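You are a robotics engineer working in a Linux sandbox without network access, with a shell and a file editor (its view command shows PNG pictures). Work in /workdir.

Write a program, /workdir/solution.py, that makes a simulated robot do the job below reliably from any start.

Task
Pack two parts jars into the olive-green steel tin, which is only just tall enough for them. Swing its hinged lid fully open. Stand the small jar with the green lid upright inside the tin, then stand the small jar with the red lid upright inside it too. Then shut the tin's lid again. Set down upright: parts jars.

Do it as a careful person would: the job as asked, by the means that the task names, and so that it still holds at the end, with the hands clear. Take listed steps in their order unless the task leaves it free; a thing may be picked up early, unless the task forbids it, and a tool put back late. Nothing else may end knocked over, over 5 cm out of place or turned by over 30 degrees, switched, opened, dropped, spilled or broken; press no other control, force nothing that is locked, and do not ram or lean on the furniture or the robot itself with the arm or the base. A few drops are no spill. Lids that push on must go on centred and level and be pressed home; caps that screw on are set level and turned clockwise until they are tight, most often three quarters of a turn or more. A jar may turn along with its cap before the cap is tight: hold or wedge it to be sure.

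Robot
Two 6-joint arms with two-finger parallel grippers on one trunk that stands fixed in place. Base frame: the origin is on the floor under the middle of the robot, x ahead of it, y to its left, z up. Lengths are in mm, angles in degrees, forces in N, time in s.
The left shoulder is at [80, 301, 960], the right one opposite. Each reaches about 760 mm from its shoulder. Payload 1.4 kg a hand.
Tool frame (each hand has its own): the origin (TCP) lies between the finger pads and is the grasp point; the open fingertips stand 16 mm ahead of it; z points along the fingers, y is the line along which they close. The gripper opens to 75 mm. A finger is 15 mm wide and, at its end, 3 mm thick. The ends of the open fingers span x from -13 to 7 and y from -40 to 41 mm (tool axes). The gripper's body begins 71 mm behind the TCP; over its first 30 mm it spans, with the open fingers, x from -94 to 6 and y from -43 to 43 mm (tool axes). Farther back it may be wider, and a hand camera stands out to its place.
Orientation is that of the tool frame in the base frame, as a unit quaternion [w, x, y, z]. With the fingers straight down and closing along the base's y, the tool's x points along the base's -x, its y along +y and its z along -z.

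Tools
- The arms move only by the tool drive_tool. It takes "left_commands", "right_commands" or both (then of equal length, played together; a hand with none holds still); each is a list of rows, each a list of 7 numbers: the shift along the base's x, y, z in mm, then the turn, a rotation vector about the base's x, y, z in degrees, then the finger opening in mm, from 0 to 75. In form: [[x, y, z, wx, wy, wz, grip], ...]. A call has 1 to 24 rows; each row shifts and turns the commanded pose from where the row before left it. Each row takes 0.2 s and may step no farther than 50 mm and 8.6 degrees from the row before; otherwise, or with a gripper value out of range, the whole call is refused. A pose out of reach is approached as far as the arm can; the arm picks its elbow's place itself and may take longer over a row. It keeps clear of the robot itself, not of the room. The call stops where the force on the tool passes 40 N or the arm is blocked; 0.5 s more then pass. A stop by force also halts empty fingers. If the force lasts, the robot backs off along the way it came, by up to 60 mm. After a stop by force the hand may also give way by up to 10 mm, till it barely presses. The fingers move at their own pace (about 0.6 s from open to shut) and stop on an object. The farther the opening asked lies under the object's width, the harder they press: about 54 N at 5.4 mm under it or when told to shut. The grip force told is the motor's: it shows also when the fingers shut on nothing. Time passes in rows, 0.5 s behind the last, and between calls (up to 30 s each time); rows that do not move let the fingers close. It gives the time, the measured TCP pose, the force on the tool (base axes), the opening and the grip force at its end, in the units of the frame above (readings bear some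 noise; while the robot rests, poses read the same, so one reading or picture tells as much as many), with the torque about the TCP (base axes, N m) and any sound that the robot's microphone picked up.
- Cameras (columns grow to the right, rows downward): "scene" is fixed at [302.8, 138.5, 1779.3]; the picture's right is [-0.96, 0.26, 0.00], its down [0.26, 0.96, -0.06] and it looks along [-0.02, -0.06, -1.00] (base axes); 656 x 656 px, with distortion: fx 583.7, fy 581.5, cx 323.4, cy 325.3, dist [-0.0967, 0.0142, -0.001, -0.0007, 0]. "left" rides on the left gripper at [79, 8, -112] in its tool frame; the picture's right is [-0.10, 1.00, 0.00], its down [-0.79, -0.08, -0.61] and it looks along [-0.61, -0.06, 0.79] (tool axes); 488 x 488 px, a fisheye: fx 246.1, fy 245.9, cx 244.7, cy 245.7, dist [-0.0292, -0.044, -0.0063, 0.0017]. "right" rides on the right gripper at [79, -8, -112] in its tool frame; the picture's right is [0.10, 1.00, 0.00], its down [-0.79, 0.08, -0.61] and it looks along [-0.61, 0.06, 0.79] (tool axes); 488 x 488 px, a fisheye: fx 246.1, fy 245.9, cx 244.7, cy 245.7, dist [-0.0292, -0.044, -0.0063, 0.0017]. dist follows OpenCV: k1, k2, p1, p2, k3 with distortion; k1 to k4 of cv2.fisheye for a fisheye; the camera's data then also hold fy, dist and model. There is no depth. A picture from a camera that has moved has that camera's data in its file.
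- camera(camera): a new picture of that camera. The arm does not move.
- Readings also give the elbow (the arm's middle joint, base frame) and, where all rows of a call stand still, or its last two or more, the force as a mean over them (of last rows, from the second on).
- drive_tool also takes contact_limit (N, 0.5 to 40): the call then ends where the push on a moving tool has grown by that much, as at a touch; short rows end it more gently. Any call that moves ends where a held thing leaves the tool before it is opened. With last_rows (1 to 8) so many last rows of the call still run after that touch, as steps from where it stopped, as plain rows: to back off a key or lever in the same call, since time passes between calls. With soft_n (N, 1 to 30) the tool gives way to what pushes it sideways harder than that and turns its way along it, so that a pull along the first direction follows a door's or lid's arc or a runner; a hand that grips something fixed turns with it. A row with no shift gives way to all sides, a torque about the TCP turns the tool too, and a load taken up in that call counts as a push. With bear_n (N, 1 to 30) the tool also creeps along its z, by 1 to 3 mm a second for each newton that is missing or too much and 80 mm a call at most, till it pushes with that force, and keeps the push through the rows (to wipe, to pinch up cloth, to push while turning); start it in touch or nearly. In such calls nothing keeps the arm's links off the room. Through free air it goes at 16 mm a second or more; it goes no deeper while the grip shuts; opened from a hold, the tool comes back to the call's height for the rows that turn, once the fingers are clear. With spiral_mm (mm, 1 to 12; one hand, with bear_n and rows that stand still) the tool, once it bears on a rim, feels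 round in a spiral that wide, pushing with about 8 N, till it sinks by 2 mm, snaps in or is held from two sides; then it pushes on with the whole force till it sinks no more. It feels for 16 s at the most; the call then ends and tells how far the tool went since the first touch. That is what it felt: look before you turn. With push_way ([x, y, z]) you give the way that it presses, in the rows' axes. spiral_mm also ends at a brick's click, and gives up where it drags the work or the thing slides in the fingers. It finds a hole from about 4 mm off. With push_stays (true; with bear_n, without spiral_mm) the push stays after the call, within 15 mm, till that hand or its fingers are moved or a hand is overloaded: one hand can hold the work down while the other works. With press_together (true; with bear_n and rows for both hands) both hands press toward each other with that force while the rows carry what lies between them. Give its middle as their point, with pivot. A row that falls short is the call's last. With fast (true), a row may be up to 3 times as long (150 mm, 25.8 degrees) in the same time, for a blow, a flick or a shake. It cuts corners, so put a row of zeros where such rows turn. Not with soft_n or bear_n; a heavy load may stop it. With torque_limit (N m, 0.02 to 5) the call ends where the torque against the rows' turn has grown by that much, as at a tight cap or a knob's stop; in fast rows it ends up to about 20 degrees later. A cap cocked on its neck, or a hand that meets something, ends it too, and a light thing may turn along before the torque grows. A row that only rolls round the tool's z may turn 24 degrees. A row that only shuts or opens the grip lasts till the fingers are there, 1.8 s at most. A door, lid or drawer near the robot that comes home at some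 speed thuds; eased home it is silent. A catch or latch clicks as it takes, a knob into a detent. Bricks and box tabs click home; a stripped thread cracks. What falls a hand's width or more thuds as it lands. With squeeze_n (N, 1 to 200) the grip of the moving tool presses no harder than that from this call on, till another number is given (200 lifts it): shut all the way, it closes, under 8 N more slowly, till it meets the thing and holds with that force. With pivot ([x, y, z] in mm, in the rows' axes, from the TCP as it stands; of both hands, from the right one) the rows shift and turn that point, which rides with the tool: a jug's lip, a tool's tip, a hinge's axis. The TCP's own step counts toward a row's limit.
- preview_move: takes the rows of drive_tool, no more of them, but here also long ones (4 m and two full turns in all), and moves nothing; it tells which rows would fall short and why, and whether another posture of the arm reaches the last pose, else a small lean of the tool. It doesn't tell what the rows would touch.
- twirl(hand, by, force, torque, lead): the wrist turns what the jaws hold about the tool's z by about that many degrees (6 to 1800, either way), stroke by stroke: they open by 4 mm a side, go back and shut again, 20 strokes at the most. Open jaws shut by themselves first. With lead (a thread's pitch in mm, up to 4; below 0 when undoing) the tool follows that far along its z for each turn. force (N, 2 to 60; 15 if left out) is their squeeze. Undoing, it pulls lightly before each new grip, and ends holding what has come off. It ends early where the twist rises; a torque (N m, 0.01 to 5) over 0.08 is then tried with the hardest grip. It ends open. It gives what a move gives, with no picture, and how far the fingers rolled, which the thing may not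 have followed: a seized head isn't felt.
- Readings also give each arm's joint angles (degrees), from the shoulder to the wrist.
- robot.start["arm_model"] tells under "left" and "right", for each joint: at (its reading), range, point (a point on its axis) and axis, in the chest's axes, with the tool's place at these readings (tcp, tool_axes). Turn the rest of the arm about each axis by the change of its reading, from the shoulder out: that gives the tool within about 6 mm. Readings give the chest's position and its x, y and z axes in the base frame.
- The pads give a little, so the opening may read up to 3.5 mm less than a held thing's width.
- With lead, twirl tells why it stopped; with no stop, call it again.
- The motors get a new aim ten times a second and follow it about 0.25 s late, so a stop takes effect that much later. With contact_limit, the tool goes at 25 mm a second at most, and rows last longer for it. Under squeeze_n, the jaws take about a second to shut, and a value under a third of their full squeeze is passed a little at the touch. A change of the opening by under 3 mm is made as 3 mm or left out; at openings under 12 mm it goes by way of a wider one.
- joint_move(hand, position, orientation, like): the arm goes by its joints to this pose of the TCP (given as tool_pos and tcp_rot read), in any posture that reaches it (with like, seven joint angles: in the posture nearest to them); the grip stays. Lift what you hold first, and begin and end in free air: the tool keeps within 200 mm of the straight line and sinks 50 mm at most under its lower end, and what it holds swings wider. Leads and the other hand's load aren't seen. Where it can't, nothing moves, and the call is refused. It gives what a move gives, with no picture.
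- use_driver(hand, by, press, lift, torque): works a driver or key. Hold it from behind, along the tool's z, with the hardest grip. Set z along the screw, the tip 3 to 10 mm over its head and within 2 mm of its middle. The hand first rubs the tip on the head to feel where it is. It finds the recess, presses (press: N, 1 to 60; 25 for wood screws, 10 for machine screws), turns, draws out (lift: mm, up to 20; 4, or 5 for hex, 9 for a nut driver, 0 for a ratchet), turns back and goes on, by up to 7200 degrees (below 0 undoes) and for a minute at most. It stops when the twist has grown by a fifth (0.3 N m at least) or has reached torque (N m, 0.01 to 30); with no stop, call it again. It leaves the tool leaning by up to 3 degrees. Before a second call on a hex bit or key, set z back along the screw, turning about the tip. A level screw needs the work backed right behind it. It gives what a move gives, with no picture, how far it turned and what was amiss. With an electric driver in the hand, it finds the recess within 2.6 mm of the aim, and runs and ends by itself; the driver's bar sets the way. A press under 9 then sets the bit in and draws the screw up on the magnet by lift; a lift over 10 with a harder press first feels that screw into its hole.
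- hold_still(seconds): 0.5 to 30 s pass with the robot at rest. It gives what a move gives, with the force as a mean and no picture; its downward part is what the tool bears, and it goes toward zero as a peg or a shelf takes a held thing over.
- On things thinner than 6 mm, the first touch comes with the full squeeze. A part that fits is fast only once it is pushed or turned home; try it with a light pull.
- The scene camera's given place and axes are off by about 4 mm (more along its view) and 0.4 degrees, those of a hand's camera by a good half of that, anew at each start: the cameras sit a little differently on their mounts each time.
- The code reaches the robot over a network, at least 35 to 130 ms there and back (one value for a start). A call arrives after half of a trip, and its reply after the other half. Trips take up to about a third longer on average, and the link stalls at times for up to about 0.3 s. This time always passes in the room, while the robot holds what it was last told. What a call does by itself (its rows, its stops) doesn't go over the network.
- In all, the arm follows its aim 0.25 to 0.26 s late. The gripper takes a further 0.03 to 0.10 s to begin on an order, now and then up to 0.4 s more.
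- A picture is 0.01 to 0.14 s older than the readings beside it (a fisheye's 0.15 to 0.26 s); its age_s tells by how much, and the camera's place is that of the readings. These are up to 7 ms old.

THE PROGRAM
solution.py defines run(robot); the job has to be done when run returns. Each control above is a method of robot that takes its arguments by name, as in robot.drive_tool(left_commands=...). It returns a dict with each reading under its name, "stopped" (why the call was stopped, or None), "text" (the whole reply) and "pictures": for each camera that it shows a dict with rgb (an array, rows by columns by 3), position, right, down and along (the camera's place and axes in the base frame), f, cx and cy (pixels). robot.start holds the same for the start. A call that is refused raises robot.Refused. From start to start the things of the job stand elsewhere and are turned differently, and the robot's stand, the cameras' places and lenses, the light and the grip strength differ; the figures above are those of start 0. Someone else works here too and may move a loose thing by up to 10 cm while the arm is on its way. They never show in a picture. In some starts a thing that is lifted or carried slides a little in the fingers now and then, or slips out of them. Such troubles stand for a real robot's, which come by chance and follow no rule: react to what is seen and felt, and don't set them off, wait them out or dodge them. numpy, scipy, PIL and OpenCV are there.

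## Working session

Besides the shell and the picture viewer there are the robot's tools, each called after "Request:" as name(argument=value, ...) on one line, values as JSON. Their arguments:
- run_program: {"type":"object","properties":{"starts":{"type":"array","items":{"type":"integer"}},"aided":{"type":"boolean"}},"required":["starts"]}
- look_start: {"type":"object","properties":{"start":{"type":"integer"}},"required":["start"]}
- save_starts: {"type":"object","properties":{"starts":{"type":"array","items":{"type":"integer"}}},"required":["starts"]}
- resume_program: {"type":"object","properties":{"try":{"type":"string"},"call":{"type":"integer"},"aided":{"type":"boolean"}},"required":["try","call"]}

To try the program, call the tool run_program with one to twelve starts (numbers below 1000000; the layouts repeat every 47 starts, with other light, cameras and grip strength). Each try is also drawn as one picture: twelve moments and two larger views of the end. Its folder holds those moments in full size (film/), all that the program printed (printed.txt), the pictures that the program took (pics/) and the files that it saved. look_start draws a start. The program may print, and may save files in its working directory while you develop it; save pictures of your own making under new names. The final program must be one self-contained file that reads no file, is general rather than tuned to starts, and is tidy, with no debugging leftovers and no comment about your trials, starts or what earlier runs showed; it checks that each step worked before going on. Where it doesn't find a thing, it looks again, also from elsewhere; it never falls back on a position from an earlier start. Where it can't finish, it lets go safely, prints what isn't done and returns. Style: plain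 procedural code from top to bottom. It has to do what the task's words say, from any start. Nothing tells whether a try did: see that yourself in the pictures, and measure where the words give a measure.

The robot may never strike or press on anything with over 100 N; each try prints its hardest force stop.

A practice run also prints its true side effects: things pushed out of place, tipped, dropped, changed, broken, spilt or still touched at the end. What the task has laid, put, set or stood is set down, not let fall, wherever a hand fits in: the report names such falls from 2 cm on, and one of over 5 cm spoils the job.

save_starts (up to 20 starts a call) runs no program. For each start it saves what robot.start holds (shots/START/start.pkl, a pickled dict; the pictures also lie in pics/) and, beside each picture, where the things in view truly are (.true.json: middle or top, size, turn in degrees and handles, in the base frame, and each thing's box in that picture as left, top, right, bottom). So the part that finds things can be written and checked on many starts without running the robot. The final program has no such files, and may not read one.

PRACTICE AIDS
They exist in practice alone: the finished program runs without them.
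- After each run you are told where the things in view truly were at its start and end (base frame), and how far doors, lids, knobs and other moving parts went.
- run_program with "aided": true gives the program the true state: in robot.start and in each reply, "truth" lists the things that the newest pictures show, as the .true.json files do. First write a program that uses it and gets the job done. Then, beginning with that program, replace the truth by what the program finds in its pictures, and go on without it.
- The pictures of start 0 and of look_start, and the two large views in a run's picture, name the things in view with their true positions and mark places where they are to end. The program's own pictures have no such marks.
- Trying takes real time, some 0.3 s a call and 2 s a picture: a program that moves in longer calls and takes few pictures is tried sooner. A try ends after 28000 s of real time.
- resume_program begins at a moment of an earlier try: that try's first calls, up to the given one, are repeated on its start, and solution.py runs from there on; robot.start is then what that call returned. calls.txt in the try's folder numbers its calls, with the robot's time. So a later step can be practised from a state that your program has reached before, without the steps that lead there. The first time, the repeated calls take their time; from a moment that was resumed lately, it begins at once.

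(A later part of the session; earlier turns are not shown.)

```bash
cd /workdir; cat src/a_geometry.py src/b_vision.py
```

```text
"""Open the olive tin, stand the green-lidded and the red-lidded jar in it, and shut it again.

Lengths are in mm. Poses are 4 x 4 matrices. The tin's frame stands on the bench under its middle,
with x along the hinge and y toward the hinge. A jar's frame lies in the middle of its lid's top.
"""
import cv2
import numpy as np
from scipy.spatial.transform import Rotation

BENCH = 750.0
TIN_HALF = np.array([75.0, 55.0, 31.0])
HINGE = np.array([0.0, 57.0, 63.0])
LID_MIDDLE = np.array([0.0, -57.4, -3.5])   # seen from the hinge, with the lid shut
LID_HALF = np.array([77.3, 56.9, 5.0])
BAR = np.array([0.0, -87.0, 22.2])          # the handle's bar, seen from the hinge
BAR_HALF = 22.0
BAR_RADIUS = 3.0
ROD = np.array([0.0, 1.2, 0.3])             # the hinge's rod
ROD_HALF = 60.0
ROD_RADIUS = 2.6
LID_OPEN = 100.0
JAR_RADIUS = 23.0
JAR_HEIGHT = 58.0
CAP_RADIUS = 22.5
CAP_HEIGHT = 11.0

HANDS = ("left", "right")
ARM_BASE = {"left": np.array([60.0, 300.0, 960.0]), "right": np.array([60.0, -300.0, 960.0])}
JOINT_ERROR = {hand: np.zeros(6) for hand in HANDS}   # true minus read angles, learnt from the hands' cameras
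UP = np.array([0.0, 0.0, 1.0])


# ---------------------------------------------------------------- poses

def turn(vector):
    """Rotation matrices from rotation vectors in degrees."""
    vector = np.radians(np.asarray(vector, float))
    angle = np.linalg.norm(vector, axis=-1)[..., None, None]
    cross = np.cross(np.eye(3), vector[..., None, :]) / (angle + 1e-12)
    return np.eye(3) + np.sin(angle) * cross + (1 - np.cos(angle)) * cross @ cross


def turn_about(axis, degrees):
    return turn(np.asarray(degrees, float)[..., None] * np.asarray(axis, float))


def turn_vector(rot):
    rot = np.asarray(rot)
    return np.degrees(Rotation.from_matrix(rot.reshape(-1, 3, 3)).as_rotvec()).reshape(rot.shape[:-1])


def make_pose(place, rot=np.eye(3)):
    place, rot = np.asarray(place, float), np.asarray(rot, float)
    pose = np.zeros(np.broadcast_shapes(place.shape[:-1], rot.shape[:-2]) + (4, 4))
    pose[..., :3, :3] = rot
    pose[..., :3, 3] = place
    pose[..., 3, 3] = 1.0
    return pose


def shifted(pose, shift):
    return make_pose(pose[..., :3, 3] + shift, pose[..., :3, :3])


def apply(pose, points):
    return np.asarray(points, float) @ np.swapaxes(pose[..., :3, :3], -1, -2) + pose[..., None, :3, 3]


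def into(pose, points):
    return (points - pose[:3, 3]) @ pose[:3, :3]


def unit(vector):
    return vector / (np.linalg.norm(vector, axis=-1, keepdims=True) + 1e-9)


def yaw_of(pose):
    return np.degrees(np.arctan2(pose[..., 1, 0], pose[..., 0, 0]))


def half_turn(degrees):
    return (degrees + 180.0) % 360.0 - 180.0


def lid_frame(tin, angle):
    """The frame at the hinge that swings with the lid."""
    return tin @ make_pose(HINGE, turn_about([-1, 0, 0], angle))


def tin_boxes(tin, angle):
    return [(tin @ make_pose([0, 0, TIN_HALF[2]]), TIN_HALF),
            (lid_frame(tin, angle) @ make_pose(LID_MIDDLE), LID_HALF)]


# ---------------------------------------------------------------- the arm's shape

def solve_arm(hand, poses):
    """Joint angles, spare reach, and the elbow and wrist points for tool poses."""
    x, z = poses[..., :3, 0], poses[..., :3, 2]
    lower_wrist = poses[..., :3, 3] - 44.0 * x - 166.3 * z
    arm = lower_wrist - ARM_BASE[hand]
    swing = np.arctan2(arm[..., 1], arm[..., 0])
    out = np.stack([np.cos(swing), np.sin(swing), 0 * swing], -1)
    pitch = np.arctan2((z * out).sum(-1), z[..., 2]) % (2 * np.pi)
    far = np.hypot(arm[..., 0], arm[..., 1]) - 20.0 - 74.0 * np.sin(pitch)
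    high = arm[..., 2] - 74.0 * np.cos(pitch)
    upper, fore, crank = 264.0, np.hypot(245.0, 60.0), np.arctan2(60.0, 245.0)
    span = np.hypot(far, high)
    bend = np.arccos(np.clip((span ** 2 - upper ** 2 - fore ** 2) / (2 * upper * fore), -1, 1))
    shoulder = np.arctan2(far, high) - np.arctan2(fore * np.sin(bend), upper + fore * np.cos(bend))
    side = np.arcsin(np.clip((z * np.cross(UP, out)).sum(-1), -1, 1))
    x_unrolled = np.cos(pitch)[..., None] * out - np.sin(pitch)[..., None] * UP
    roll = np.arctan2((x * np.cross(z, x_unrolled)).sum(-1), (x * x_unrolled).sum(-1))
    joints = np.degrees(np.stack([swing, shoulder, bend + crank, pitch - shoulder - bend - crank, side, roll], -1))
    elbow = ARM_BASE[hand] + (20.0 + upper * np.sin(shoulder))[..., None] * out + (upper * np.cos(shoulder))[..., None] * UP
    upper_wrist = ARM_BASE[hand] + (20.0 + far)[..., None] * out + high[..., None] * UP
    return joints, upper + fore - span, elbow, upper_wrist, lower_wrist - 70.0 * x_unrolled


def finger_balls(opening):
    """Balls (x, y, z, radius) in the tool frame that fill both wedge-shaped fingers."""
    balls = []
    for z in (14, 9, 3, -4, -12, -21, -31, -42, -53):
        radius = 1.5 + (16 - z) * 0.135
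        back = np.interp(-z, [-16, 0, 20, 40, 58], [-8, -22, -43, -72, -97])
        count = int(np.ceil((7 - back - 2 * radius) / (5 + radius))) + 1
        for x in np.linspace(back + radius, 7 - radius, count):
            balls += [(x, sign * (opening / 2 + radius), z, radius) for sign in (-1, 1)]
    return np.array(balls)


def hand_balls(hand, opening):
    """Balls in the tool frame that fill the fingers, the gripper's body and the camera on its stalk."""
    wide = opening / 2 + 16
    side = 8.0 if hand == "left" else -8.0
    balls = [(x, y, -65, 9) for x in np.linspace(-89, 0, 7) for y in (-wide, wide)]
    balls += [(x, y, -77, 14) for x in (-82, -44, -6) for y in (-31, -10, 10, 31)]
    balls += [(-44, 0, z, 31) for z in (-110, -140, -170)]
    balls += [(x, side * x / 85, -130 + x / 10, 8) for x in range(0, 75, 12)]
    balls += [(86, side, -121, 18)]
    return np.vstack([finger_balls(opening), balls])


def arm_balls(hand, poses):
    """Balls in the base frame that fill the wrist, the forearm and the upper arm."""
    _, _, elbow, wrist, motor = solve_arm(hand, poses)
    centres = [motor] + [wrist + (elbow - wrist) * s for s in np.linspace(0, 1, 7)]
    centres += [elbow + (ARM_BASE[hand] - elbow) * s for s in (0.25, 0.5, 0.75)]
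    return np.stack(centres, -2), np.array([42.0] + [48.0] * 10)


def body_balls(hand, poses, opening):
    balls = hand_balls(hand, opening)
    centres, radii = arm_balls(hand, poses)
    return np.concatenate([apply(poses, balls[:, :3]), centres], -2), np.concatenate([balls[:, 3], radii])


# ---------------------------------------------------------------- pictures

def project(view, points):
    """Pixel places of base-frame points; points behind the camera land far outside the picture."""
    local = (points - view["position"]) @ view["axes"]
    k = view["dist"]
    if view["model"] == "fisheye":
        off_axis = np.hypot(local[..., 0], local[..., 1]) + 1e-9
        angle = np.arctan2(off_axis, local[..., 2])
        a2 = np.minimum(angle, 1.25) ** 2
        scale = angle * (1 + a2 * (k[0] + a2 * (k[1] + a2 * (k[2] + a2 * k[3])))) / off_axis
        u, v = local[..., 0] * scale, local[..., 1] * scale
    else:
        depth = np.maximum(local[..., 2], 1.0)
        x, y = local[..., 0] / depth, local[..., 1] / depth
        r2 = np.minimum(x * x + y * y, 1.5)
        scale = 1 + r2 * (k[0] + r2 * (k[1] + r2 * k[4]))
        u = x * scale + 2 * k[2] * x * y + k[3] * (r2 + 2 * x * x)
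        v = y * scale + k[2] * (r2 + 2 * y * y) + 2 * k[3] * x * y
    return np.clip(np.stack([view["f"] * u + view["cx"], view["fy"] * v + view["cy"]], -1), -5000, 5000)


def sample(image, pixels):
    flat = pixels.reshape(-1, 2).astype(np.float32)
    padded = np.zeros((-(-max(len(flat), 1) // 1000) * 1000, 2), np.float32)
    padded[:len(flat)] = flat
    values = cv2.remap(image, padded.reshape(-1, 1000, 2), None, cv2.INTER_LINEAR, borderMode=cv2.BORDER_CONSTANT)
    return values.reshape(-1)[:len(flat)].reshape(pixels.shape[:-1])


def masked(view, centres, radii):
    """The view with the parts that these balls cover marked as unseen."""
    seen = view["seen"].copy()
    distances = np.linalg.norm(centres - view["position"], axis=1)
    for pixel, distance, radius in zip(project(view, centres), distances, radii):
        if distance > radius + 25:
            size = view["f"] * radius / distance * 1.15 + 5
            cv2.circle(seen, (int(pixel[0]), int(pixel[1])), int(size), 0.0, -1)
    return {**view, "seen": seen}


def make_view(picture, correction=np.eye(4)):
    """A picture with its camera, its colour maps, and a mask of what can be seen in it."""
    view = {key: picture[key] for key in ("f", "cx", "cy")}
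    view["fy"] = picture.get("fy", picture["f"])
    view["model"] = picture.get("model", "radial")
    view["dist"] = np.append(np.asarray(picture.get("dist", []), float), np.zeros(5))
    view["position"] = apply(correction, [picture["position"]])[0]
    left, _, right = np.linalg.svd(np.array([picture["right"], picture["down"], picture["along"]], float).T)
    view["axes"] = correction[:3, :3] @ left @ right
    rgb = cv2.GaussianBlur(np.asarray(picture["rgb"], np.float32), (0, 0), 0.8)
    rows, columns = np.indices(rgb.shape[:2])
    view["seen"] = np.ones(rgb.shape[:2], np.float32)
    if view["model"] == "fisheye":
        view["seen"][np.hypot(columns - view["cx"], rows - view["cy"]) > 0.48 * rgb.shape[0]] = 0.0

    # Most of the room is grey, which gives the white balance.
    total = rgb.sum(2) + 1.0
    usable = (view["seen"] > 0) & (total > 60) & (rgb.max(2) < 245)
    shares = (rgb / total[..., None])[usable]
    shares = shares[shares[:, 1] < np.quantile(shares[:, 1], 0.2) + 0.014]
    rgb = rgb / (3 * np.median(shares, 0)).astype(np.float32)
    red, green, blue = rgb[..., 0], rgb[..., 1], rgb[..., 2]
    view["light"] = rgb.sum(2) + 25.0
    view["green"] = np.maximum(np.minimum(green - red - 1.5 * np.maximum(red - blue, 0), 2 * (green - blue)), 0)
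    view["red"] = np.maximum(red - np.maximum(green, blue) - np.maximum(green - blue, 0), 0)
    view["blue"] = np.maximum(blue - np.maximum(red, green), 0)
    vivid = np.maximum((green - red) / view["light"] - 0.09, (red - blue) / view["light"] - 0.15)
    view["olive"] = np.maximum(2 * green - red - blue, 0) * np.clip(1 - vivid / 0.04, 0, 1)
    view["olive share"] = np.minimum(view["olive"] / view["light"] / 0.07, 1.0).astype(np.float32)
    view["white"] = rgb.min(2)
    for colour in ("green", "red", "blue", "white"):
        view[colour + " share"] = np.log1p(view[colour] / 12).astype(np.float32) / 2
    return view


def ray_meets_box(eye, points, box, half):
    start, way = into(box, eye), (points - eye) @ box[:3, :3] + 1e-9
    near, far = (-half - start) / way, (half - start) / way
    enter, leave = np.minimum(near, far).max(-1), np.maximum(near, far).min(-1)
    return (enter < leave) & (leave > 0), enter


def metal_outline(eye, tin, angle):
    """Both edges of the handle's bar and posts and of the hinge's rod, where they stand before the paint."""
    lid = lid_frame(tin, angle)
    on_bar = [BAR + [x, 0, 0] for x in np.linspace(6 - BAR_HALF, BAR_HALF - 6, 8)]
    on_rod = [ROD + [x, 0, 0] for x in np.linspace(4 - ROD_HALF, ROD_HALF - 4, 16)]
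    on_posts = [BAR + [x, 0, z] for x in (-BAR_HALF, BAR_HALF) for z in (-15, -11, -7)]
    centres = apply(lid, on_bar + on_rod + on_posts)
    radii = np.repeat([BAR_RADIUS, ROD_RADIUS, BAR_RADIUS], [len(on_bar), len(on_rod), len(on_posts)])[:, None]
    along = np.array([lid[:3, 0]] * len(on_bar + on_rod) + [lid[:3, 2]] * len(on_posts))
    across = np.cross(along, unit(centres - eye))
    shown = np.linalg.norm(across, axis=1) > 0.4
    parts = []
    for side in (unit(across), -unit(across)):
        edges = centres + radii * side
        backed = np.any([ray_meets_box(eye, edges + 4 * side, *box)[0] for box in tin_boxes(tin, angle)], 0)
        hits = [ray_meets_box(eye, edges, *box) for box in tin_boxes(tin, angle)]
        hidden = np.any([hit & (at < 1 - 2 / np.linalg.norm(edges - eye, axis=1)) for hit, at in hits], 0)
        parts.append(np.hstack([edges, -side, along, np.ones((len(side), 1))])[shown & backed & ~hidden])
    return np.vstack(parts)


def tin_outline(eye, tin, angle):
    """Points on the tin's outline as seen from the eye: place, outward way, way along, and 1 on the lid."""
    boxes = tin_boxes(tin, angle)
    parts = []
    for index, (box, half) in enumerate(boxes):
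        local = into(box, eye)
        for along in range(3):
            a, b = (along + 1) % 3, (along + 2) % 3
            for sign_a in (-1, 1):
                for sign_b in (-1, 1):
                    if (sign_a * local[a] > half[a]) == (sign_b * local[b] > half[b]):
                        continue
                    count = max(1, int(half[along] / 2.5))
                    points = np.zeros((count, 3))
                    points[:, along] = ((np.arange(count) + 0.5) / count * 2 - 1) * max(half[along] - 3, 0)
                    points[:, a], points[:, b] = sign_a * half[a], sign_b * half[b]
                    points = apply(box, points)
                    other, other_half = boxes[1 - index]
                    points = points[~ray_meets_box(eye, points, other, other_half + 0.3)[0]]
                    outward = sign_a * box[:3, a] + sign_b * box[:3, b]
                    parts.append(np.hstack([points, np.tile([*outward, *box[:3, along], index], (len(points), 1))]))
    parts = np.vstack(parts)
    parts = parts[~ray_meets_box(eye, parts[:, :3], lid_frame(tin, angle) @ make_pose(ROD), np.array([ROD_HALF + 2, 4, 4]))[0]]
    parts = np.vstack([parts, metal_outline(eye, tin, angle)])
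    return parts[:, :3], parts[:, 3:6], parts[:, 6:9], parts[:, 9]


def jar_outline(eye, jar, _=0.0):
    """The same for a jar, with 0 on its lid and 1 on its white body. A lid's top mirrors when seen at a slant."""
    local = into(jar, eye)
    away = np.hypot(local[0], local[1]) + 1e-9
    rise = np.degrees(np.arctan2(local[2], away))
    around = np.linspace(0, 2 * np.pi, 60, endpoint=False)
    sides = np.arctan2(local[1], local[0]) + np.array([-1, 1]) * np.arccos(min(CAP_RADIUS / away, 1.0))
    ring, sides = (np.stack([np.cos(a), np.sin(a), 0 * a], 1) for a in (around, sides))
    near = ring @ local > CAP_RADIUS
    upper = ring[near] if rise < 4 else ring[~near] if rise > 24 else []
    count = 9 * np.cos(np.radians(rise)) ** 4
    parts = [(*r * CAP_RADIUS, *r + UP, *np.cross(UP, r), 0) for r in upper]
    parts += [(*r * CAP_RADIUS - CAP_HEIGHT * UP, *r / 2 - UP, *np.cross(UP, r), 0) for r in ring[near]]
    parts += [(*r * CAP_RADIUS - depth * UP, *r, *UP, 0) for r in sides for depth in np.linspace(3, 8, int(count / 2))]
    parts += [(*r * JAR_RADIUS - depth * UP, *r, *UP, 1) for r in sides for depth in np.linspace(20, 54, int(count * 1.6))]
    parts += [(*r * JAR_RADIUS - JAR_HEIGHT * UP, *r / 2 - UP, *np.cross(UP, r), 1) for r in ring[near]]
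    parts = np.array(parts)
    parts = parts[np.linalg.norm(np.cross(parts[:, 6:9], unit(parts[:, :3] - local)), axis=1) > 0.45]
    rot = jar[:3, :3]
    return apply(jar, parts[:, :3]), parts[:, 3:6] @ rot.T, parts[:, 6:9] @ rot.T, parts[:, 9]


def cap_outline(eye, jar, _=0.0):
    outline = jar_outline(eye, jar)
    return [values[outline[3] == 0] for values in outline]


def outline_pixels(view, points, outward, along):
    pixels = project(view, points)
    tangent = unit(project(view, points + along) - pixels)
    normal = np.stack([-tangent[:, 1], tangent[:, 0]], 1)
    normal *= np.sign(((project(view, points + outward) - pixels) * normal).sum(1))[:, None]
    return pixels, normal


def search_bench(view, colour, outline, guess, span, yaws, angles=(0.0,)):
    """The best match of an outline over places around the guess: its score, pose and lid angle."""
    pixel_size = np.linalg.norm(guess[:3, 3] - view["position"]) / view["f"]
    step = max(span / 8, 3.0)
    reach = max(step / pixel_size, 2.5)
    image = cv2.GaussianBlur(view[colour + " share"], (0, 0), reach / 2)
    ticks = np.arange(-span, span + 0.1, step)
    shifts = np.array([(x, y, 0.0) for x in ticks for y in ticks])
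    best = (-1.0, guess, angles[0])
    for angle in angles:
        for yaw in yaws:
            pose = make_pose(guess[:3, 3], turn_about(UP, yaw) @ guess[:3, :3])
            points, outward, along, _ = (part[::2] for part in outline(view["position"], pose, angle))
            normal = outline_pixels(view, points, outward, along)[1] * reach
            pixels = project(view, points + shifts[:, None])
            seen = sample(view["seen"], pixels)
            contrast = (sample(image, pixels - normal) - sample(image, pixels + normal)) * seen
            scores = contrast.sum(1) / np.maximum(seen.sum(1), 0.6 * len(points))
            if scores.max() > best[0]:
                best = (scores.max(), shifted(pose, shifts[scores.argmax()]), angle)
    return best


def fit_outline(view, colour, outline, pose, angle, loose, reaches=(12, 9, 6, 4, 3, 3), axes=np.eye(3)):
    """Pull an outline onto the colour's edges.

    loose tells how far the shift (3) and the turn (3) in the given axes, and the lid's angle, may stray from the guess.
    Returns the pose, the angle, the share of the seen outline that lies on an edge, and the share seen.
    """
    loose = np.maximum(np.asarray(loose, float), 1e-3)
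    moved = np.zeros(7)
    matched = seen_share = 0.0
    for reach in reaches:
        points, outward, along, on_lid = outline(view["position"], pose, angle)
        pixels, normal = outline_pixels(view, points, outward, along)
        offsets = np.arange(-reach - 1.5, reach + 1.6, 0.5)
        lines = pixels[:, None] + offsets[:, None] * normal[:, None]
        seen = sample(view["seen"], lines[:, len(offsets) // 2 - 6:len(offsets) // 2 + 7]).min(1) > 0.5
        seen_share = seen.mean()
        if seen.sum() < 12:
            return pose, angle, 0.0, seen_share
        coloured = (on_lid == 0) | (colour == "olive")
        share, strength = (np.where(coloured[:, None], sample(view[colour + kind], lines), sample(view["white" + kind], lines))
                           for kind in (" share", ""))
        drop = (share[:, :-6] - share[:, 6:]) * (sample(view["seen"], lines[:, 3:-3]) > 0.5)
        places = offsets[3:-3]
        peak = (drop * (1 - 0.4 * (places / reach) ** 2)).argmax(1)
        found = seen & (drop[np.arange(len(peak)), peak] > 0.3 * max(np.quantile(drop.max(1)[seen], 0.7), 0.15))
        slope = np.maximum(strength[:, 2:-4] - strength[:, 4:-2], 0) ** 2 * (np.abs(places - places[peak][:, None]) <= 2.0)
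        error = (slope * places).sum(1) / (slope.sum(1) + 1e-9)
        found &= slope.sum(1) > 0

        hinge = lid_frame(pose, angle)
        motions = [np.tile(axis, (len(points), 1)) for axis in axes.T]
        motions += [np.cross(np.radians(axis), points - pose[:3, 3]) for axis in axes.T]
        motions += [np.cross(-np.radians(hinge[:3, 0]), points - hinge[:3, 3]) * on_lid[:, None]]
        effect = np.stack([((project(view, points + 0.1 * m) - pixels) * normal).sum(1) * 10 for m in motions], 1)
        change = np.zeros(7)
        for width in (reach, reach / 2, reach / 3, reach / 4):
            weight = found / (1 + ((error - effect @ change) / max(width, 0.7)) ** 2) ** 2 / 4.0
            change = np.linalg.solve((effect.T * weight) @ effect + np.diag(loose ** -2),
                                     (effect.T * weight) @ error - moved / loose ** 2)
        moved += change
        pose = make_pose(pose[:3, 3] + axes @ change[:3], turn(axes @ change[3:6]) @ pose[:3, :3])
        angle += change[6]
        matched = (found & coloured & (np.abs(error - effect @ change) < 1.5)).sum() / max((seen & coloured).sum(), 12)
    return pose, angle, matched, seen_share



# ---------------------------------------------------------------- finding things

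CELL = 2.5
WORK_AREA = np.stack(np.meshgrid(np.arange(120, 900, CELL), np.arange(-560, 560, CELL), indexing="ij"), -1)


def from_above(view, image, height):
    """A picture redrawn over the work area, for what lies at this height."""
    points = np.dstack([WORK_AREA, np.full(WORK_AREA.shape[:2], height)])
    return cv2.remap(image.astype(np.float32), project(view, points).astype(np.float32), None, cv2.INTER_LINEAR)


def ring_mean(image, inner, outer):
    reach = int(outer / CELL)
    distance = np.hypot(*np.mgrid[-reach:reach + 1, -reach:reach + 1]) * CELL
    kernel = ((distance >= inner) & (distance <= outer)).astype(np.float32)
    return cv2.filter2D(image, -1, kernel / kernel.sum(), borderType=cv2.BORDER_CONSTANT)


def peaks_of(scores, count, apart):
    scores = scores.copy()
    for _ in range(count):
        cell = np.unravel_index(scores.argmax(), scores.shape)
        yield WORK_AREA[cell], scores[cell]
        scores[np.linalg.norm(WORK_AREA - WORK_AREA[cell], axis=-1) < apart] = -1.0


def handle_evidence(view, tin, angle):
    """How clearly the bare metal bar shows before the paint, from 0 to 1."""
    lid = lid_frame(tin, angle)
    centres = apply(lid, [BAR + [x, 0, 0] for x in np.linspace(-16, 16, 9)])
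    across = unit(np.cross(lid[:3, 0], centres - view["position"]))
    pixels = project(view, centres + np.array([-10, -2, 0, 2, 10.0])[:, None, None] * across)
    paint = sample(view["olive share"], pixels)
    shown = sample(view["seen"], pixels).min(0)
    return float(np.mean(shown * (1 - paint[1:4].min(0) / (paint[[0, 4]].min(0) + 0.02)).clip(0, 1)))


def slack_of(view):
    """How far a level thing on the bench may seem shifted and turned, as the camera's pose is not exact."""
    return [20, 20, 12, 3, 3, 6] if view["model"] == "fisheye" else [15, 15, 3, 0.3, 0.3, 6]


def match_tin(view, tin, angle):
    """The outline fitted near a guess: how well it fits (0 if it does not), the tin's pose, and its lid's angle."""
    tin = search_bench(view, "olive", tin_outline, tin, 9, (-6, -3, 0, 3, 6), (angle,))[1]
    tin, fitted, matched, seen = fit_outline(view, "olive", tin_outline, tin, angle,
                                             slack_of(view) + [8 if angle else 2], (6, 4, 3, 3))
    score = matched + 0.3 * (handle_evidence(view, tin, fitted) if angle == 0 else 0.5)
    return score * (matched > 0.72 and seen > 0.6), make_pose([*tin[:2, 3], BENCH], turn_about(UP, yaw_of(tin))), fitted


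def find_tin(view, angles, last=None):
    """The tin's pose and its lid's angle, wherever it stands in the work area, or None."""
    fits = [(0.0, None, None)] if last is None else [match_tin(view, last, angles[0])]
    paint = from_above(view, view["olive share"] * view["seen"], BENCH + 55)
    for place, cover in peaks_of(ring_mean(paint, 0, 55) - 0.7 * ring_mean(paint, 125, 145), 3, 60):
        for angle in angles:
            if cover < 0.12 or max(fit[0] for fit in fits) > 1.05:
                break
            for first_yaw in range(0, 360, 90):
                yaws = range(first_yaw, first_yaw + 90, 10)
                guess = search_bench(view, "olive", tin_outline, make_pose([*place, BENCH]), 48, yaws, (angle,))[1]
                fits.append(match_tin(view, guess, angle))
    score, tin, angle = max(fits, key=lambda fit: fit[0])
    return (tin, angle) if score > 0 else None


def locate_tin(view, tin, angles, angle_slack):
    """The tin's pose and its lid's angle as a hand's camera shows them near the expected pose, or None."""
    guesses = [(tin, angles[0])]
    for yaws in ((-8, -5), (-2, 0, 2), (5, 8)):
        guesses.append(search_bench(view, "olive", tin_outline, tin, 30, yaws, angles)[1:])
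    fits = [fit_outline(view, "olive", tin_outline, *guess, slack_of(view) + [angle_slack]) for guess in guesses]
    pose, angle, matched, seen = max(fits, key=lambda fit: fit[2])
    LOG('locate_tin', matched, seen, (pose - tin)[:3, 3], turn_vector(pose[:3, :3] @ tin[:3, :3].T), angle)
    return (pose, angle) if matched > 0.68 and seen > 0.3 else None


def find_jar(view, colour):
    """The pose of the standing jar with this lid, wherever it is in the work area, or None."""
    strength = from_above(view, view[colour + " share"], BENCH + JAR_HEIGHT - 2)
    seen = from_above(view, view["seen"], BENCH + JAR_HEIGHT - 2)
    inside, around = ring_mean(strength, 0, 18), ring_mean(strength, 29, 35)
    spread = np.sqrt(np.maximum(ring_mean(strength ** 2, 0, 18) - inside ** 2, 0))
    spread += np.abs(ring_mean(strength, 0, 7) - inside) / 2
    scores = (inside - around - 2 * spread) / (inside + 0.1) * (ring_mean(seen, 0, 18) > 0.5)
    glare = np.clip((ring_mean(from_above(view, view["light"], BENCH + JAR_HEIGHT - 2), 0, 18) - 500) / 150, 0, 1)
    best = (1.4, None)
    for place, score in peaks_of(scores * (1 + 0.4 * glare), 3, 40):
        jar, _, matched, shown = fit_outline(view, colour, cap_outline, make_pose([*place, BENCH + JAR_HEIGHT]), 0.0,
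                                             slack_of(view)[:5] + [0, 0], (5, 3, 3))
        LOG('find_jar', colour, place, score, matched, shown) if DEV_FIND else None
        if shown > 0.6 and score + matched > best[0]:
            best = (score + matched, make_pose([*jar[:2, 3], BENCH + JAR_HEIGHT]))
    return best[1]


def locate_jar(view, colour, jar, span, slack=(15, 15, 10, 2, 2, 0), axes=np.eye(3), outline=jar_outline):
    """A jar's pose as a hand's camera shows it near the expected one, or None."""
    guesses = [jar] + [search_bench(view, colour, cap_outline, shifted(jar, rise * UP), span, (0,))[1] for rise in (0, -8, 8)]
    fits = [fit_outline(view, colour, outline, guess, 0.0, [*slack, 0], axes=axes) for guess in guesses]
    pose, _, matched, seen = max(fits, key=lambda fit: fit[2] - 0.002 * np.linalg.norm((fit[0] - jar)[:3, 3]))
    LOG('locate_jar', colour, matched, seen, (pose - jar)[:3, 3], turn_vector(pose[:3, :3] @ jar[:3, :3].T))
    return pose if matched > 0.66 and seen > 0.4 else None
```

```bash
cd /workdir; cat src/c_planning.py
```

```text
# ---------------------------------------------------------------- planning
# A world is a dict: "tin" (its pose), "angle" (of its lid), "jars" (colour: pose, of those not in a hand),
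# "packed" (the colours that have been stood in the tin) and "bare" (places on the bench free of clutter).

FINGERS_DOWN = np.diag([-1.0, 1.0, -1.0])
JOINT_LIMITS = np.array([125.0, 88.0, 175.0, 88.0, 88.0, 118.0])
CHEST = (make_pose([49, 0, 876]), np.array([119.0, 432.0, 22.0]), False)
CLUTTER_TOP = 822.0
BAR_IN_HAND = np.array([-2.0, 0.0, 5.0])
JAR_IN_HAND = np.array([-4.0, 0.0, 0.0])
GRIP_DEPTH = 9.0            # a jar is held this far under its top, so that the pads lie on its body
BAR_OPENING = 24.0
JAR_OPENING = 74.0
RELEASE_OPENING = 55.0
HOVER = 45.0
LIFT = 25.0
OVER_RIM = 80.0


def tool_pose(hand, joints):
    swing, shoulder, bend, wrist, side, roll = np.moveaxis(np.asarray(joints, float), -1, 0)
    base = turn_about(UP, swing)
    upper, fore, link = (base @ turn_about([0, 1, 0], a) for a in (shoulder, shoulder + bend, shoulder + bend + wrist))
    rot = link @ turn_about([-1, 0, 0], side) @ turn_about(UP, roll)
    place = base @ [20.0, 0, 0] + upper @ [0, 0, 264.0] + fore @ [-60.0, 0, 245.0] + link @ [0, 0, 74.0]
    return make_pose(ARM_BASE[hand] + place + rot @ [44.0, 0, 166.3], rot)


def joint_room(hand, poses):
    """How far poses lie inside what the arm can do, in degrees; 2 mm of reach count as one."""
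    joints, spare_reach = solve_arm(hand, poses)[:2]
    return np.minimum((JOINT_LIMITS - np.abs(joints - JOINT_ERROR[hand])).min(-1), spare_reach / 2)


def obstacles_in(world, without=None, hollow=False, handle=True):
    """Boxes and cylinders as (pose, half sizes, round)."""
    tin = world["tin"]
    body, lid = tin_boxes(tin, world["angle"])
    things = [CHEST, (*lid, False)]
    if hollow:
        things += [(body[0] @ make_pose([s * 74, 0, 0]), np.array([1.0, 55, 31]), False) for s in (-1, 1)]
        things += [(body[0] @ make_pose([0, s * 54, 0]), np.array([75, 1.0, 31]), False) for s in (-1, 1)]
    else:
        things.append((*body, False))
    hinge = lid_frame(tin, world["angle"])
    if handle:
        things.append((hinge @ make_pose(BAR - [0, 0, 9]), np.array([BAR_HALF + 3, 3, 12]), False))
    else:
        things += [(hinge @ make_pose(BAR + [s * BAR_HALF, 0, -12]), np.array([3.0, 3, 8]), True) for s in (-1, 1)]
    for colour, jar in world["jars"].items():
        if colour != without:
            things.append((jar @ make_pose([0, 0, -JAR_HEIGHT / 2]), np.array([JAR_RADIUS, 0, JAR_HEIGHT / 2]), True))
    return things


def gaps(centres, radii, obstacles):
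    """The least gap between each set of balls and the obstacles."""
    flat = centres.reshape(-1, 3).astype(np.float32).T.copy()
    least = np.full(flat.shape[1], 999.0, np.float32)
    for pose, half, is_round in obstacles:
        x, y, z = np.abs(pose[:3, :3].T.astype(np.float32) @ (flat - pose[:3, 3:].astype(np.float32)))
        x, y = (np.hypot(x, y) - half[0], y * 0 - 999) if is_round else (x - half[0], y - half[1])
        z = z - half[2]
        outside = np.sqrt(np.maximum(x, 0) ** 2 + np.maximum(y, 0) ** 2 + np.maximum(z, 0) ** 2)
        least = np.minimum(least, outside + np.minimum(np.maximum(np.maximum(x, y), z), 0))
    return (least.reshape(centres.shape[:-1]) - radii).min(-1)


def jar_balls(jar):
    """Balls that fill a jar."""
    ring = [(15 * np.cos(a), 15 * np.sin(a), z) for a in np.radians(range(0, 360, 45)) for z in (-7, -29, -51)]
    return apply(jar, ring), np.full(len(ring), 9.0)


def shortfall(value, good, least):
    """No cost above the good value, a cost of 1 at the least value allowed, and forbidden below it."""
    return np.where(value < least, np.inf, (np.maximum(good - value, 0) / (good - least)) ** 2)


def pose_cost(hand, poses, opening, obstacles, good_gap, least_gap, least_room):
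    """What speaks against each pose: joints near their ends, narrow gaps, parts down among the clutter."""
    cost = shortfall(joint_room(hand, poses), 16.0, least_room)
    possible = np.isfinite(cost)
    if possible.any():
        centres, radii = body_balls(hand, poses[possible], opening)
        from_tips = np.linalg.norm(centres[0] - poses[possible][0, :3, 3], axis=1)
        radii = radii + 0.035 * np.minimum(from_tips, 250.0)
        heights = centres[..., 2] - radii
        cost[possible] += shortfall(gaps(centres, radii, obstacles), good_gap, least_gap)
        cost[possible] += shortfall(heights.min(-1) - BENCH, 8.0, 2.0)
        cost[possible] += 0.7 * shortfall(heights[:, from_tips > 65].min(-1), CLUTTER_TOP, BENCH + 4)
    return cost


def backed_off(poses, distance):
    return shifted(poses, -distance * poses[..., :3, 2])


def turn_between(poses, other):
    """Angles between orientations, in degrees."""
    return np.degrees(np.arccos(np.clip(((poses[..., :3, :3] * other[:3, :3]).sum((-1, -2)) - 1) / 2, -1, 1)))


def handle_poses(tin, angle, flip, leans, tilts):
    """Pinches across the handle's bar: leaning about the bar, and tilted along it."""
    rot = tin[:3, :3] @ turn_about([-1, 0, 0], leans) @ turn_about(UP, flip) @ turn_about([0, -1, 0], tilts) @ FINGERS_DOWN
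    return make_pose(apply(lid_frame(tin, angle), [BAR])[0] - rot @ BAR_IN_HAND, rot)


def tin_between(tin, end_tin, share):
    rot = turn(share * turn_vector(end_tin[:3, :3] @ tin[:3, :3].T)) @ tin[:3, :3]
    return make_pose(tin[:3, 3] + share * (end_tin - tin)[:3, 3], rot)


def plan_lead(world, end_tin, end_angle, hands=HANDS, near=None, least_room=5.0):
    """The best way to lead the handle till tin and lid stand as asked: cost, hand, and the tool's poses.

    The round bar can roll between the pads, so the tool need not turn as far as the lid does.
    """
    leans, tilts = np.meshgrid(np.arange(-50, 91, 5.0), np.arange(-30, 61, 5.0), indexing="ij")
    extent = abs(end_angle - world["angle"]) + turn_between(end_tin, world["tin"]) + np.linalg.norm(end_tin - world["tin"]) / 2
    shares = np.linspace(0, 1, max(2, int(extent / 10 + 1.5)))
    angles = world["angle"] + shares * (end_angle - world["angle"])
    moves = [(a, b) for a in range(-3, 4) for b in (-1, 0, 1)]
    best = (np.inf, None, None)
    for hand in hands:
        for flip in (0.0, 180.0):
            sources, total = [], None
            for index, (share, angle) in enumerate(zip(shares, angles)):
                tin = tin_between(world["tin"], end_tin, share)
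                poses = handle_poses(tin, angle, flip, leans, tilts)
                obstacles = obstacles_in({**world, "tin": tin, "angle": angle}, handle=False)
                if index == 0:
                    total = np.zeros(leans.shape) if near is None else (turn_between(poses, near) / 20) ** 2
                    total[total > 9] = np.inf
                else:
                    padded = np.pad(total, 3, constant_values=np.inf)
                    rolled = angle - angles[index - 1]
                    options = np.array([padded[3 - a:3 - a + len(total), 3 - b:3 - b + total.shape[1]]
                                        + 0.0004 * (5 * a - 0.5 * rolled) ** 2 + 0.015 * b * b for a, b in moves])
                    total = options.min(0)
                    sources.append(options.argmin(0))
                total[np.abs(leans - angle) > 95] = np.inf
                live = np.isfinite(total)
                if not live.any():
                    break
                total[live] += 3 / len(angles) * pose_cost(hand, poses[live], 6.0, obstacles, 6.0, 1.5, least_room)
                total += (tilts / 45) ** 2 / len(angles)
                if index in (0, len(angles) - 1):
                    total += 0.5 * ((leans - angle + 10) / 70) ** 2
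                    for distance, least_gap in ((0.0, 0.5), (14.0, 0.5), (30.0, 2.0)):
                        live = np.isfinite(total)
                        total[live] += 0.5 * pose_cost(hand, backed_off(poses[live], distance), BAR_OPENING,
                                                       obstacles, 6.0, least_gap, least_room - 1)
            if total.min() < best[0]:
                cells = [np.unravel_index(total.argmin(), total.shape)]
                for source in sources[::-1]:
                    cells.append(tuple(np.subtract(cells[-1], moves[source[cells[-1]]])))
                cells.reverse()
                fine = np.linspace(0, 1, 2 * len(shares) - 1)
                way = [np.interp(fine, shares, values) for values in (angles, [leans[c] for c in cells], [tilts[c] for c in cells])]
                poses = [handle_poses(tin_between(world["tin"], end_tin, share), angle, flip, lean, tilt)
                         for share, angle, lean, tilt in zip(fine, *way)]
                best = (total.min(), hand, np.array(poses))
    return best


GRIP_TILTS = np.arange(-45, 66, 5.0)
GRIP_YAWS = np.arange(-180, 180, 10.0)


def grip_poses(jar, tilts, yaws):
    """Grips on a jar with the pads along its sides, for each tilt and each yaw about its axis."""
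    rot = turn_about(UP, yaws)[None] @ turn_about([0, -1, 0], tilts)[:, None] @ FINGERS_DOWN
    return jar @ make_pose([0, 0, -GRIP_DEPTH] - rot @ JAR_IN_HAND, rot)


def summed_cost(hand, stages, obstacles, good_gap, least_gap, least_room):
    """The cost of passing through several (poses, opening), worked out only where it is still possible."""
    total = np.zeros(stages[0][0].shape[:-2])
    for poses, _ in stages:
        total[joint_room(hand, poses) < least_room] = np.inf
    for poses, opening in stages:
        live = np.isfinite(total)
        total[live] += pose_cost(hand, poses[live], opening, obstacles, good_gap, least_gap, least_room) * 2 / len(stages)
    return total


def pick_cost(world, colour, hand, grips, least_room=5.0):
    stages = [(backed_off(grips, d), JAR_OPENING) for d in (0.0, HOVER / 2, HOVER)]
    stages.append((shifted(grips, LIFT * UP), 2 * JAR_RADIUS))
    return summed_cost(hand, stages, obstacles_in(world, without=colour), 14.0, 2.0, least_room)


def place_cost(world, colour, hand, grips, least_room=5.0):
    stages = [(shifted(grips, height * UP), RELEASE_OPENING) for height in (0.0, OVER_RIM, OVER_RIM / 3)]
    return summed_cost(hand, stages, obstacles_in(world, without=colour, hollow=True), 9.0, 0.0, least_room)


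def is_inside(world, jar):
    middle = into(world["tin"], apply(jar, [[0, 0, -JAR_HEIGHT / 2]]))[0]
    return abs(middle[0]) < TIN_HALF[0] - 10 and abs(middle[1]) < TIN_HALF[1] - 10


def slots_in(world, colour, sides=(-1, 1)):
    """Free poses for a jar in the tin, toward the given ends of it, and what speaks against each."""
    others = [into(world["tin"], jar[:3, 3]) for name, jar in world["jars"].items() if name != colour and is_inside(world, jar)]
    across = (20, 26, 32, 38, 44) if others else (26, 32, 38, 44)
    slots = np.array([(side * x, y, 2.0 + JAR_HEIGHT) for side in sides for x in across for y in range(-24, 25, 8)])
    gap = (TIN_HALF[:2] - 2.0 - JAR_RADIUS - np.abs(slots[:, :2])).min(1)
    for other in others:
        gap = np.minimum(gap, np.linalg.norm((slots - other)[:, :2], axis=1) - 2 * JAR_RADIUS)
    cost = shortfall(gap, 15.0, 5.0) + (0.0 if others else ((44 - np.abs(slots[:, 0])) / 18) ** 2)
    return world["tin"] @ make_pose(slots[np.isfinite(cost)]), cost[np.isfinite(cost)]


def spots_on_bench(world, colour):
    """The same on the bench, near places that are known to be bare because jars or tin have stood there."""
    offsets = np.array([(0, 0), (18, 0), (-18, 0), (0, 18), (0, -18)])
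    spots = make_pose([(*place + offset, BENCH + JAR_HEIGHT) for place in world["bare"] for offset in offsets])
    cost = shortfall(gaps(*jar_balls(spots), obstacles_in(world, without=colour)), 40.0, 12.0)
    cost += np.tile(offsets.any(1) * 0.2, len(world["bare"]))
    return spots[np.isfinite(cost)], cost[np.isfinite(cost)]


def plan_transfer(world, colour, slots, slot_costs):
    """The best way to stand a jar at one of the slots: cost, hand, the grip, the slot, and the grip there."""
    best = (np.inf, None, None, None, None)
    for hand in HANDS:
        grips = grip_poses(world["jars"][colour], GRIP_TILTS, GRIP_YAWS)
        picks = pick_cost(world, colour, hand, grips) + ((GRIP_TILTS[:, None] - 15) / 60) ** 2
        for tilt in np.argsort(picks.min(1)):
            if picks[tilt].min() >= best[0] or not len(slots):
                break
            over_slots = grip_poses(slots[:, None], GRIP_TILTS[[tilt]], GRIP_YAWS)
            costs = place_cost(world, colour, hand, over_slots) + slot_costs[:, None] + picks[tilt].min()
            if costs.min() < best[0]:
                slot, yaw = np.unravel_index(costs.argmin(), costs.shape)
                best = (costs.min(), hand, grips[tilt, picks[tilt].argmin()], slots[slot], over_slots[slot, yaw])
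    return best


def with_tin(world, tin):
    """The world with the tin, and what is in it, moved to this pose."""
    change = tin @ np.linalg.inv(world["tin"])
    return {**world, "tin": tin, "jars": {name: change @ jar if is_inside(world, jar) else jar for name, jar in world["jars"].items()}}


def with_jar(world, colour, jar):
    return {**world, "jars": {**world["jars"], colour: jar}}


def loose_jars(world):
    return [colour for colour in ("green", "red") if colour not in world["packed"]]


def plan_packing(world):
    """The cost of packing all loose jars into the open tin, and the transfer of the first of them."""
    world = {**world, "angle": LID_OPEN}
    colour, *later = loose_jars(world)
    best = (np.inf, None)
    for sides in ([(-1,), (1,)] if later else [(-1, 1)]):
        transfer = plan_transfer(world, colour, *slots_in(world, colour, sides))
        cost = transfer[0]
        if later and cost < best[0]:
            after = with_jar(world, colour, transfer[3])
            cost += plan_transfer(after, later[0], *slots_in(after, later[0]))[0]
        if cost < best[0]:
            best = (cost, transfer)
    return best


def plan_relay(world, colour):
    """The cost of packing the jars if this one is first stood elsewhere on the bench, and that transfer."""
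    spots, spot_costs = spots_on_bench(world, colour)
    best = (np.inf, None)
    for place in world["bare"]:
        near = np.linalg.norm(spots[:, :2, 3] - place, axis=1) < 20
        transfer = plan_transfer(world, colour, spots[near], spot_costs[near])
        if transfer[0] < best[0]:
            cost = transfer[0] + min(plan_packing(with_jar(world, colour, transfer[3]))[0], 50.0)
            best = min(best, (cost, transfer), key=lambda plan: plan[0])
    return best


def plan_release(world, hand, carried, slots, slot_costs, near=None):
    """The tool's pose at which to stand a carried jar at one of the slots, close to the near pose, or None.

    Where the arm cannot hold the jar quite upright, it may lean by what the jar settles by itself.
    """
    foot = make_pose([0, 0, -JAR_HEIGHT])
    spins = make_pose(np.zeros(3), turn_about(UP, np.arange(-180, 180, 5.0)))
    best = (np.inf, None)
    for lean in [(0, 0), (4, 0), (-4, 0), (0, 4), (0, -4), (3, 3), (3, -3), (-3, 3), (-3, -3)]:
        penalty = 0.6 * any(lean)
        if len(slots) == 0 or best[0] < 2.0:
            break
        leaning = foot @ make_pose(1.5 * any(lean) * UP, turn([*lean, 0])) @ np.linalg.inv(foot)
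        poses = slots[:, None] @ leaning @ spins @ np.linalg.inv(carried)
        costs = np.tile(slot_costs[:, None] + penalty, len(spins))
        if near is not None:
            costs += (turn_between(poses, near) / 30) ** 2 + (np.linalg.norm((poses - near)[..., :2, 3], axis=-1) / 25) ** 2
        live = costs < best[0]
        costs[live] += place_cost(world, None, hand, poses[live], least_room=2.5)
        if costs.min() < best[0]:
            best = (costs.min(), poses[np.unravel_index(costs.argmin(), costs.shape)])
    LOG('release', best[0])
    return best[1]


def job_cost(world, limit=np.inf):
    """What speaks against doing the whole job with the tin where it stands."""
    cost = plan_lead(world, world["tin"], LID_OPEN)[0]
    return cost + plan_packing(world)[0] if cost < limit else np.inf


def plan_tin_place(world):
    """Where the shut tin should stand so that everything is within reach; it is left alone if that will do."""
    best = (job_cost(world), world["tin"])
    shifts = [(0.0, 0.0)] + [(d * np.cos(a), d * np.sin(a)) for d in (20, 40) for a in np.radians(range(0, 360, 45))]
    places = [(2.2 + 0.5 * (np.hypot(x, y) / 40) ** 2 + 0.6 * (yaw / 40) ** 2,
               make_pose(world["tin"][:3, 3] + [x, y, 0], turn_about(UP, yaw) @ world["tin"][:3, :3]))
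              for x, y in shifts for yaw in range(-60, 61, 15) if x or y or yaw]
    standing = [jar for jar in world["jars"].values() if not is_inside(world, jar)]
    for cost, tin in sorted(places, key=lambda place: place[0]):
        if cost + 1.5 > best[0]:
            break
        swept = [(*tin_boxes(tin_between(world["tin"], tin, share), 0.0)[0], False) for share in (0.3, 0.6, 1.0)]
        now = [(*tin_boxes(world["tin"], 0.0)[0], False)]
        if any(gaps(*jar_balls(jar), swept) < min(10.0, gaps(*jar_balls(jar), now)) for jar in standing):
            continue
        cost += job_cost(with_tin(world, tin), best[0] - cost)
        if cost < best[0]:
            cost += 0.5 * plan_lead(world, tin, 0.0)[0]
            best = min(best, (cost, tin), key=lambda place: place[0])
    LOG('tin place', best[0])
    return best[1]
```

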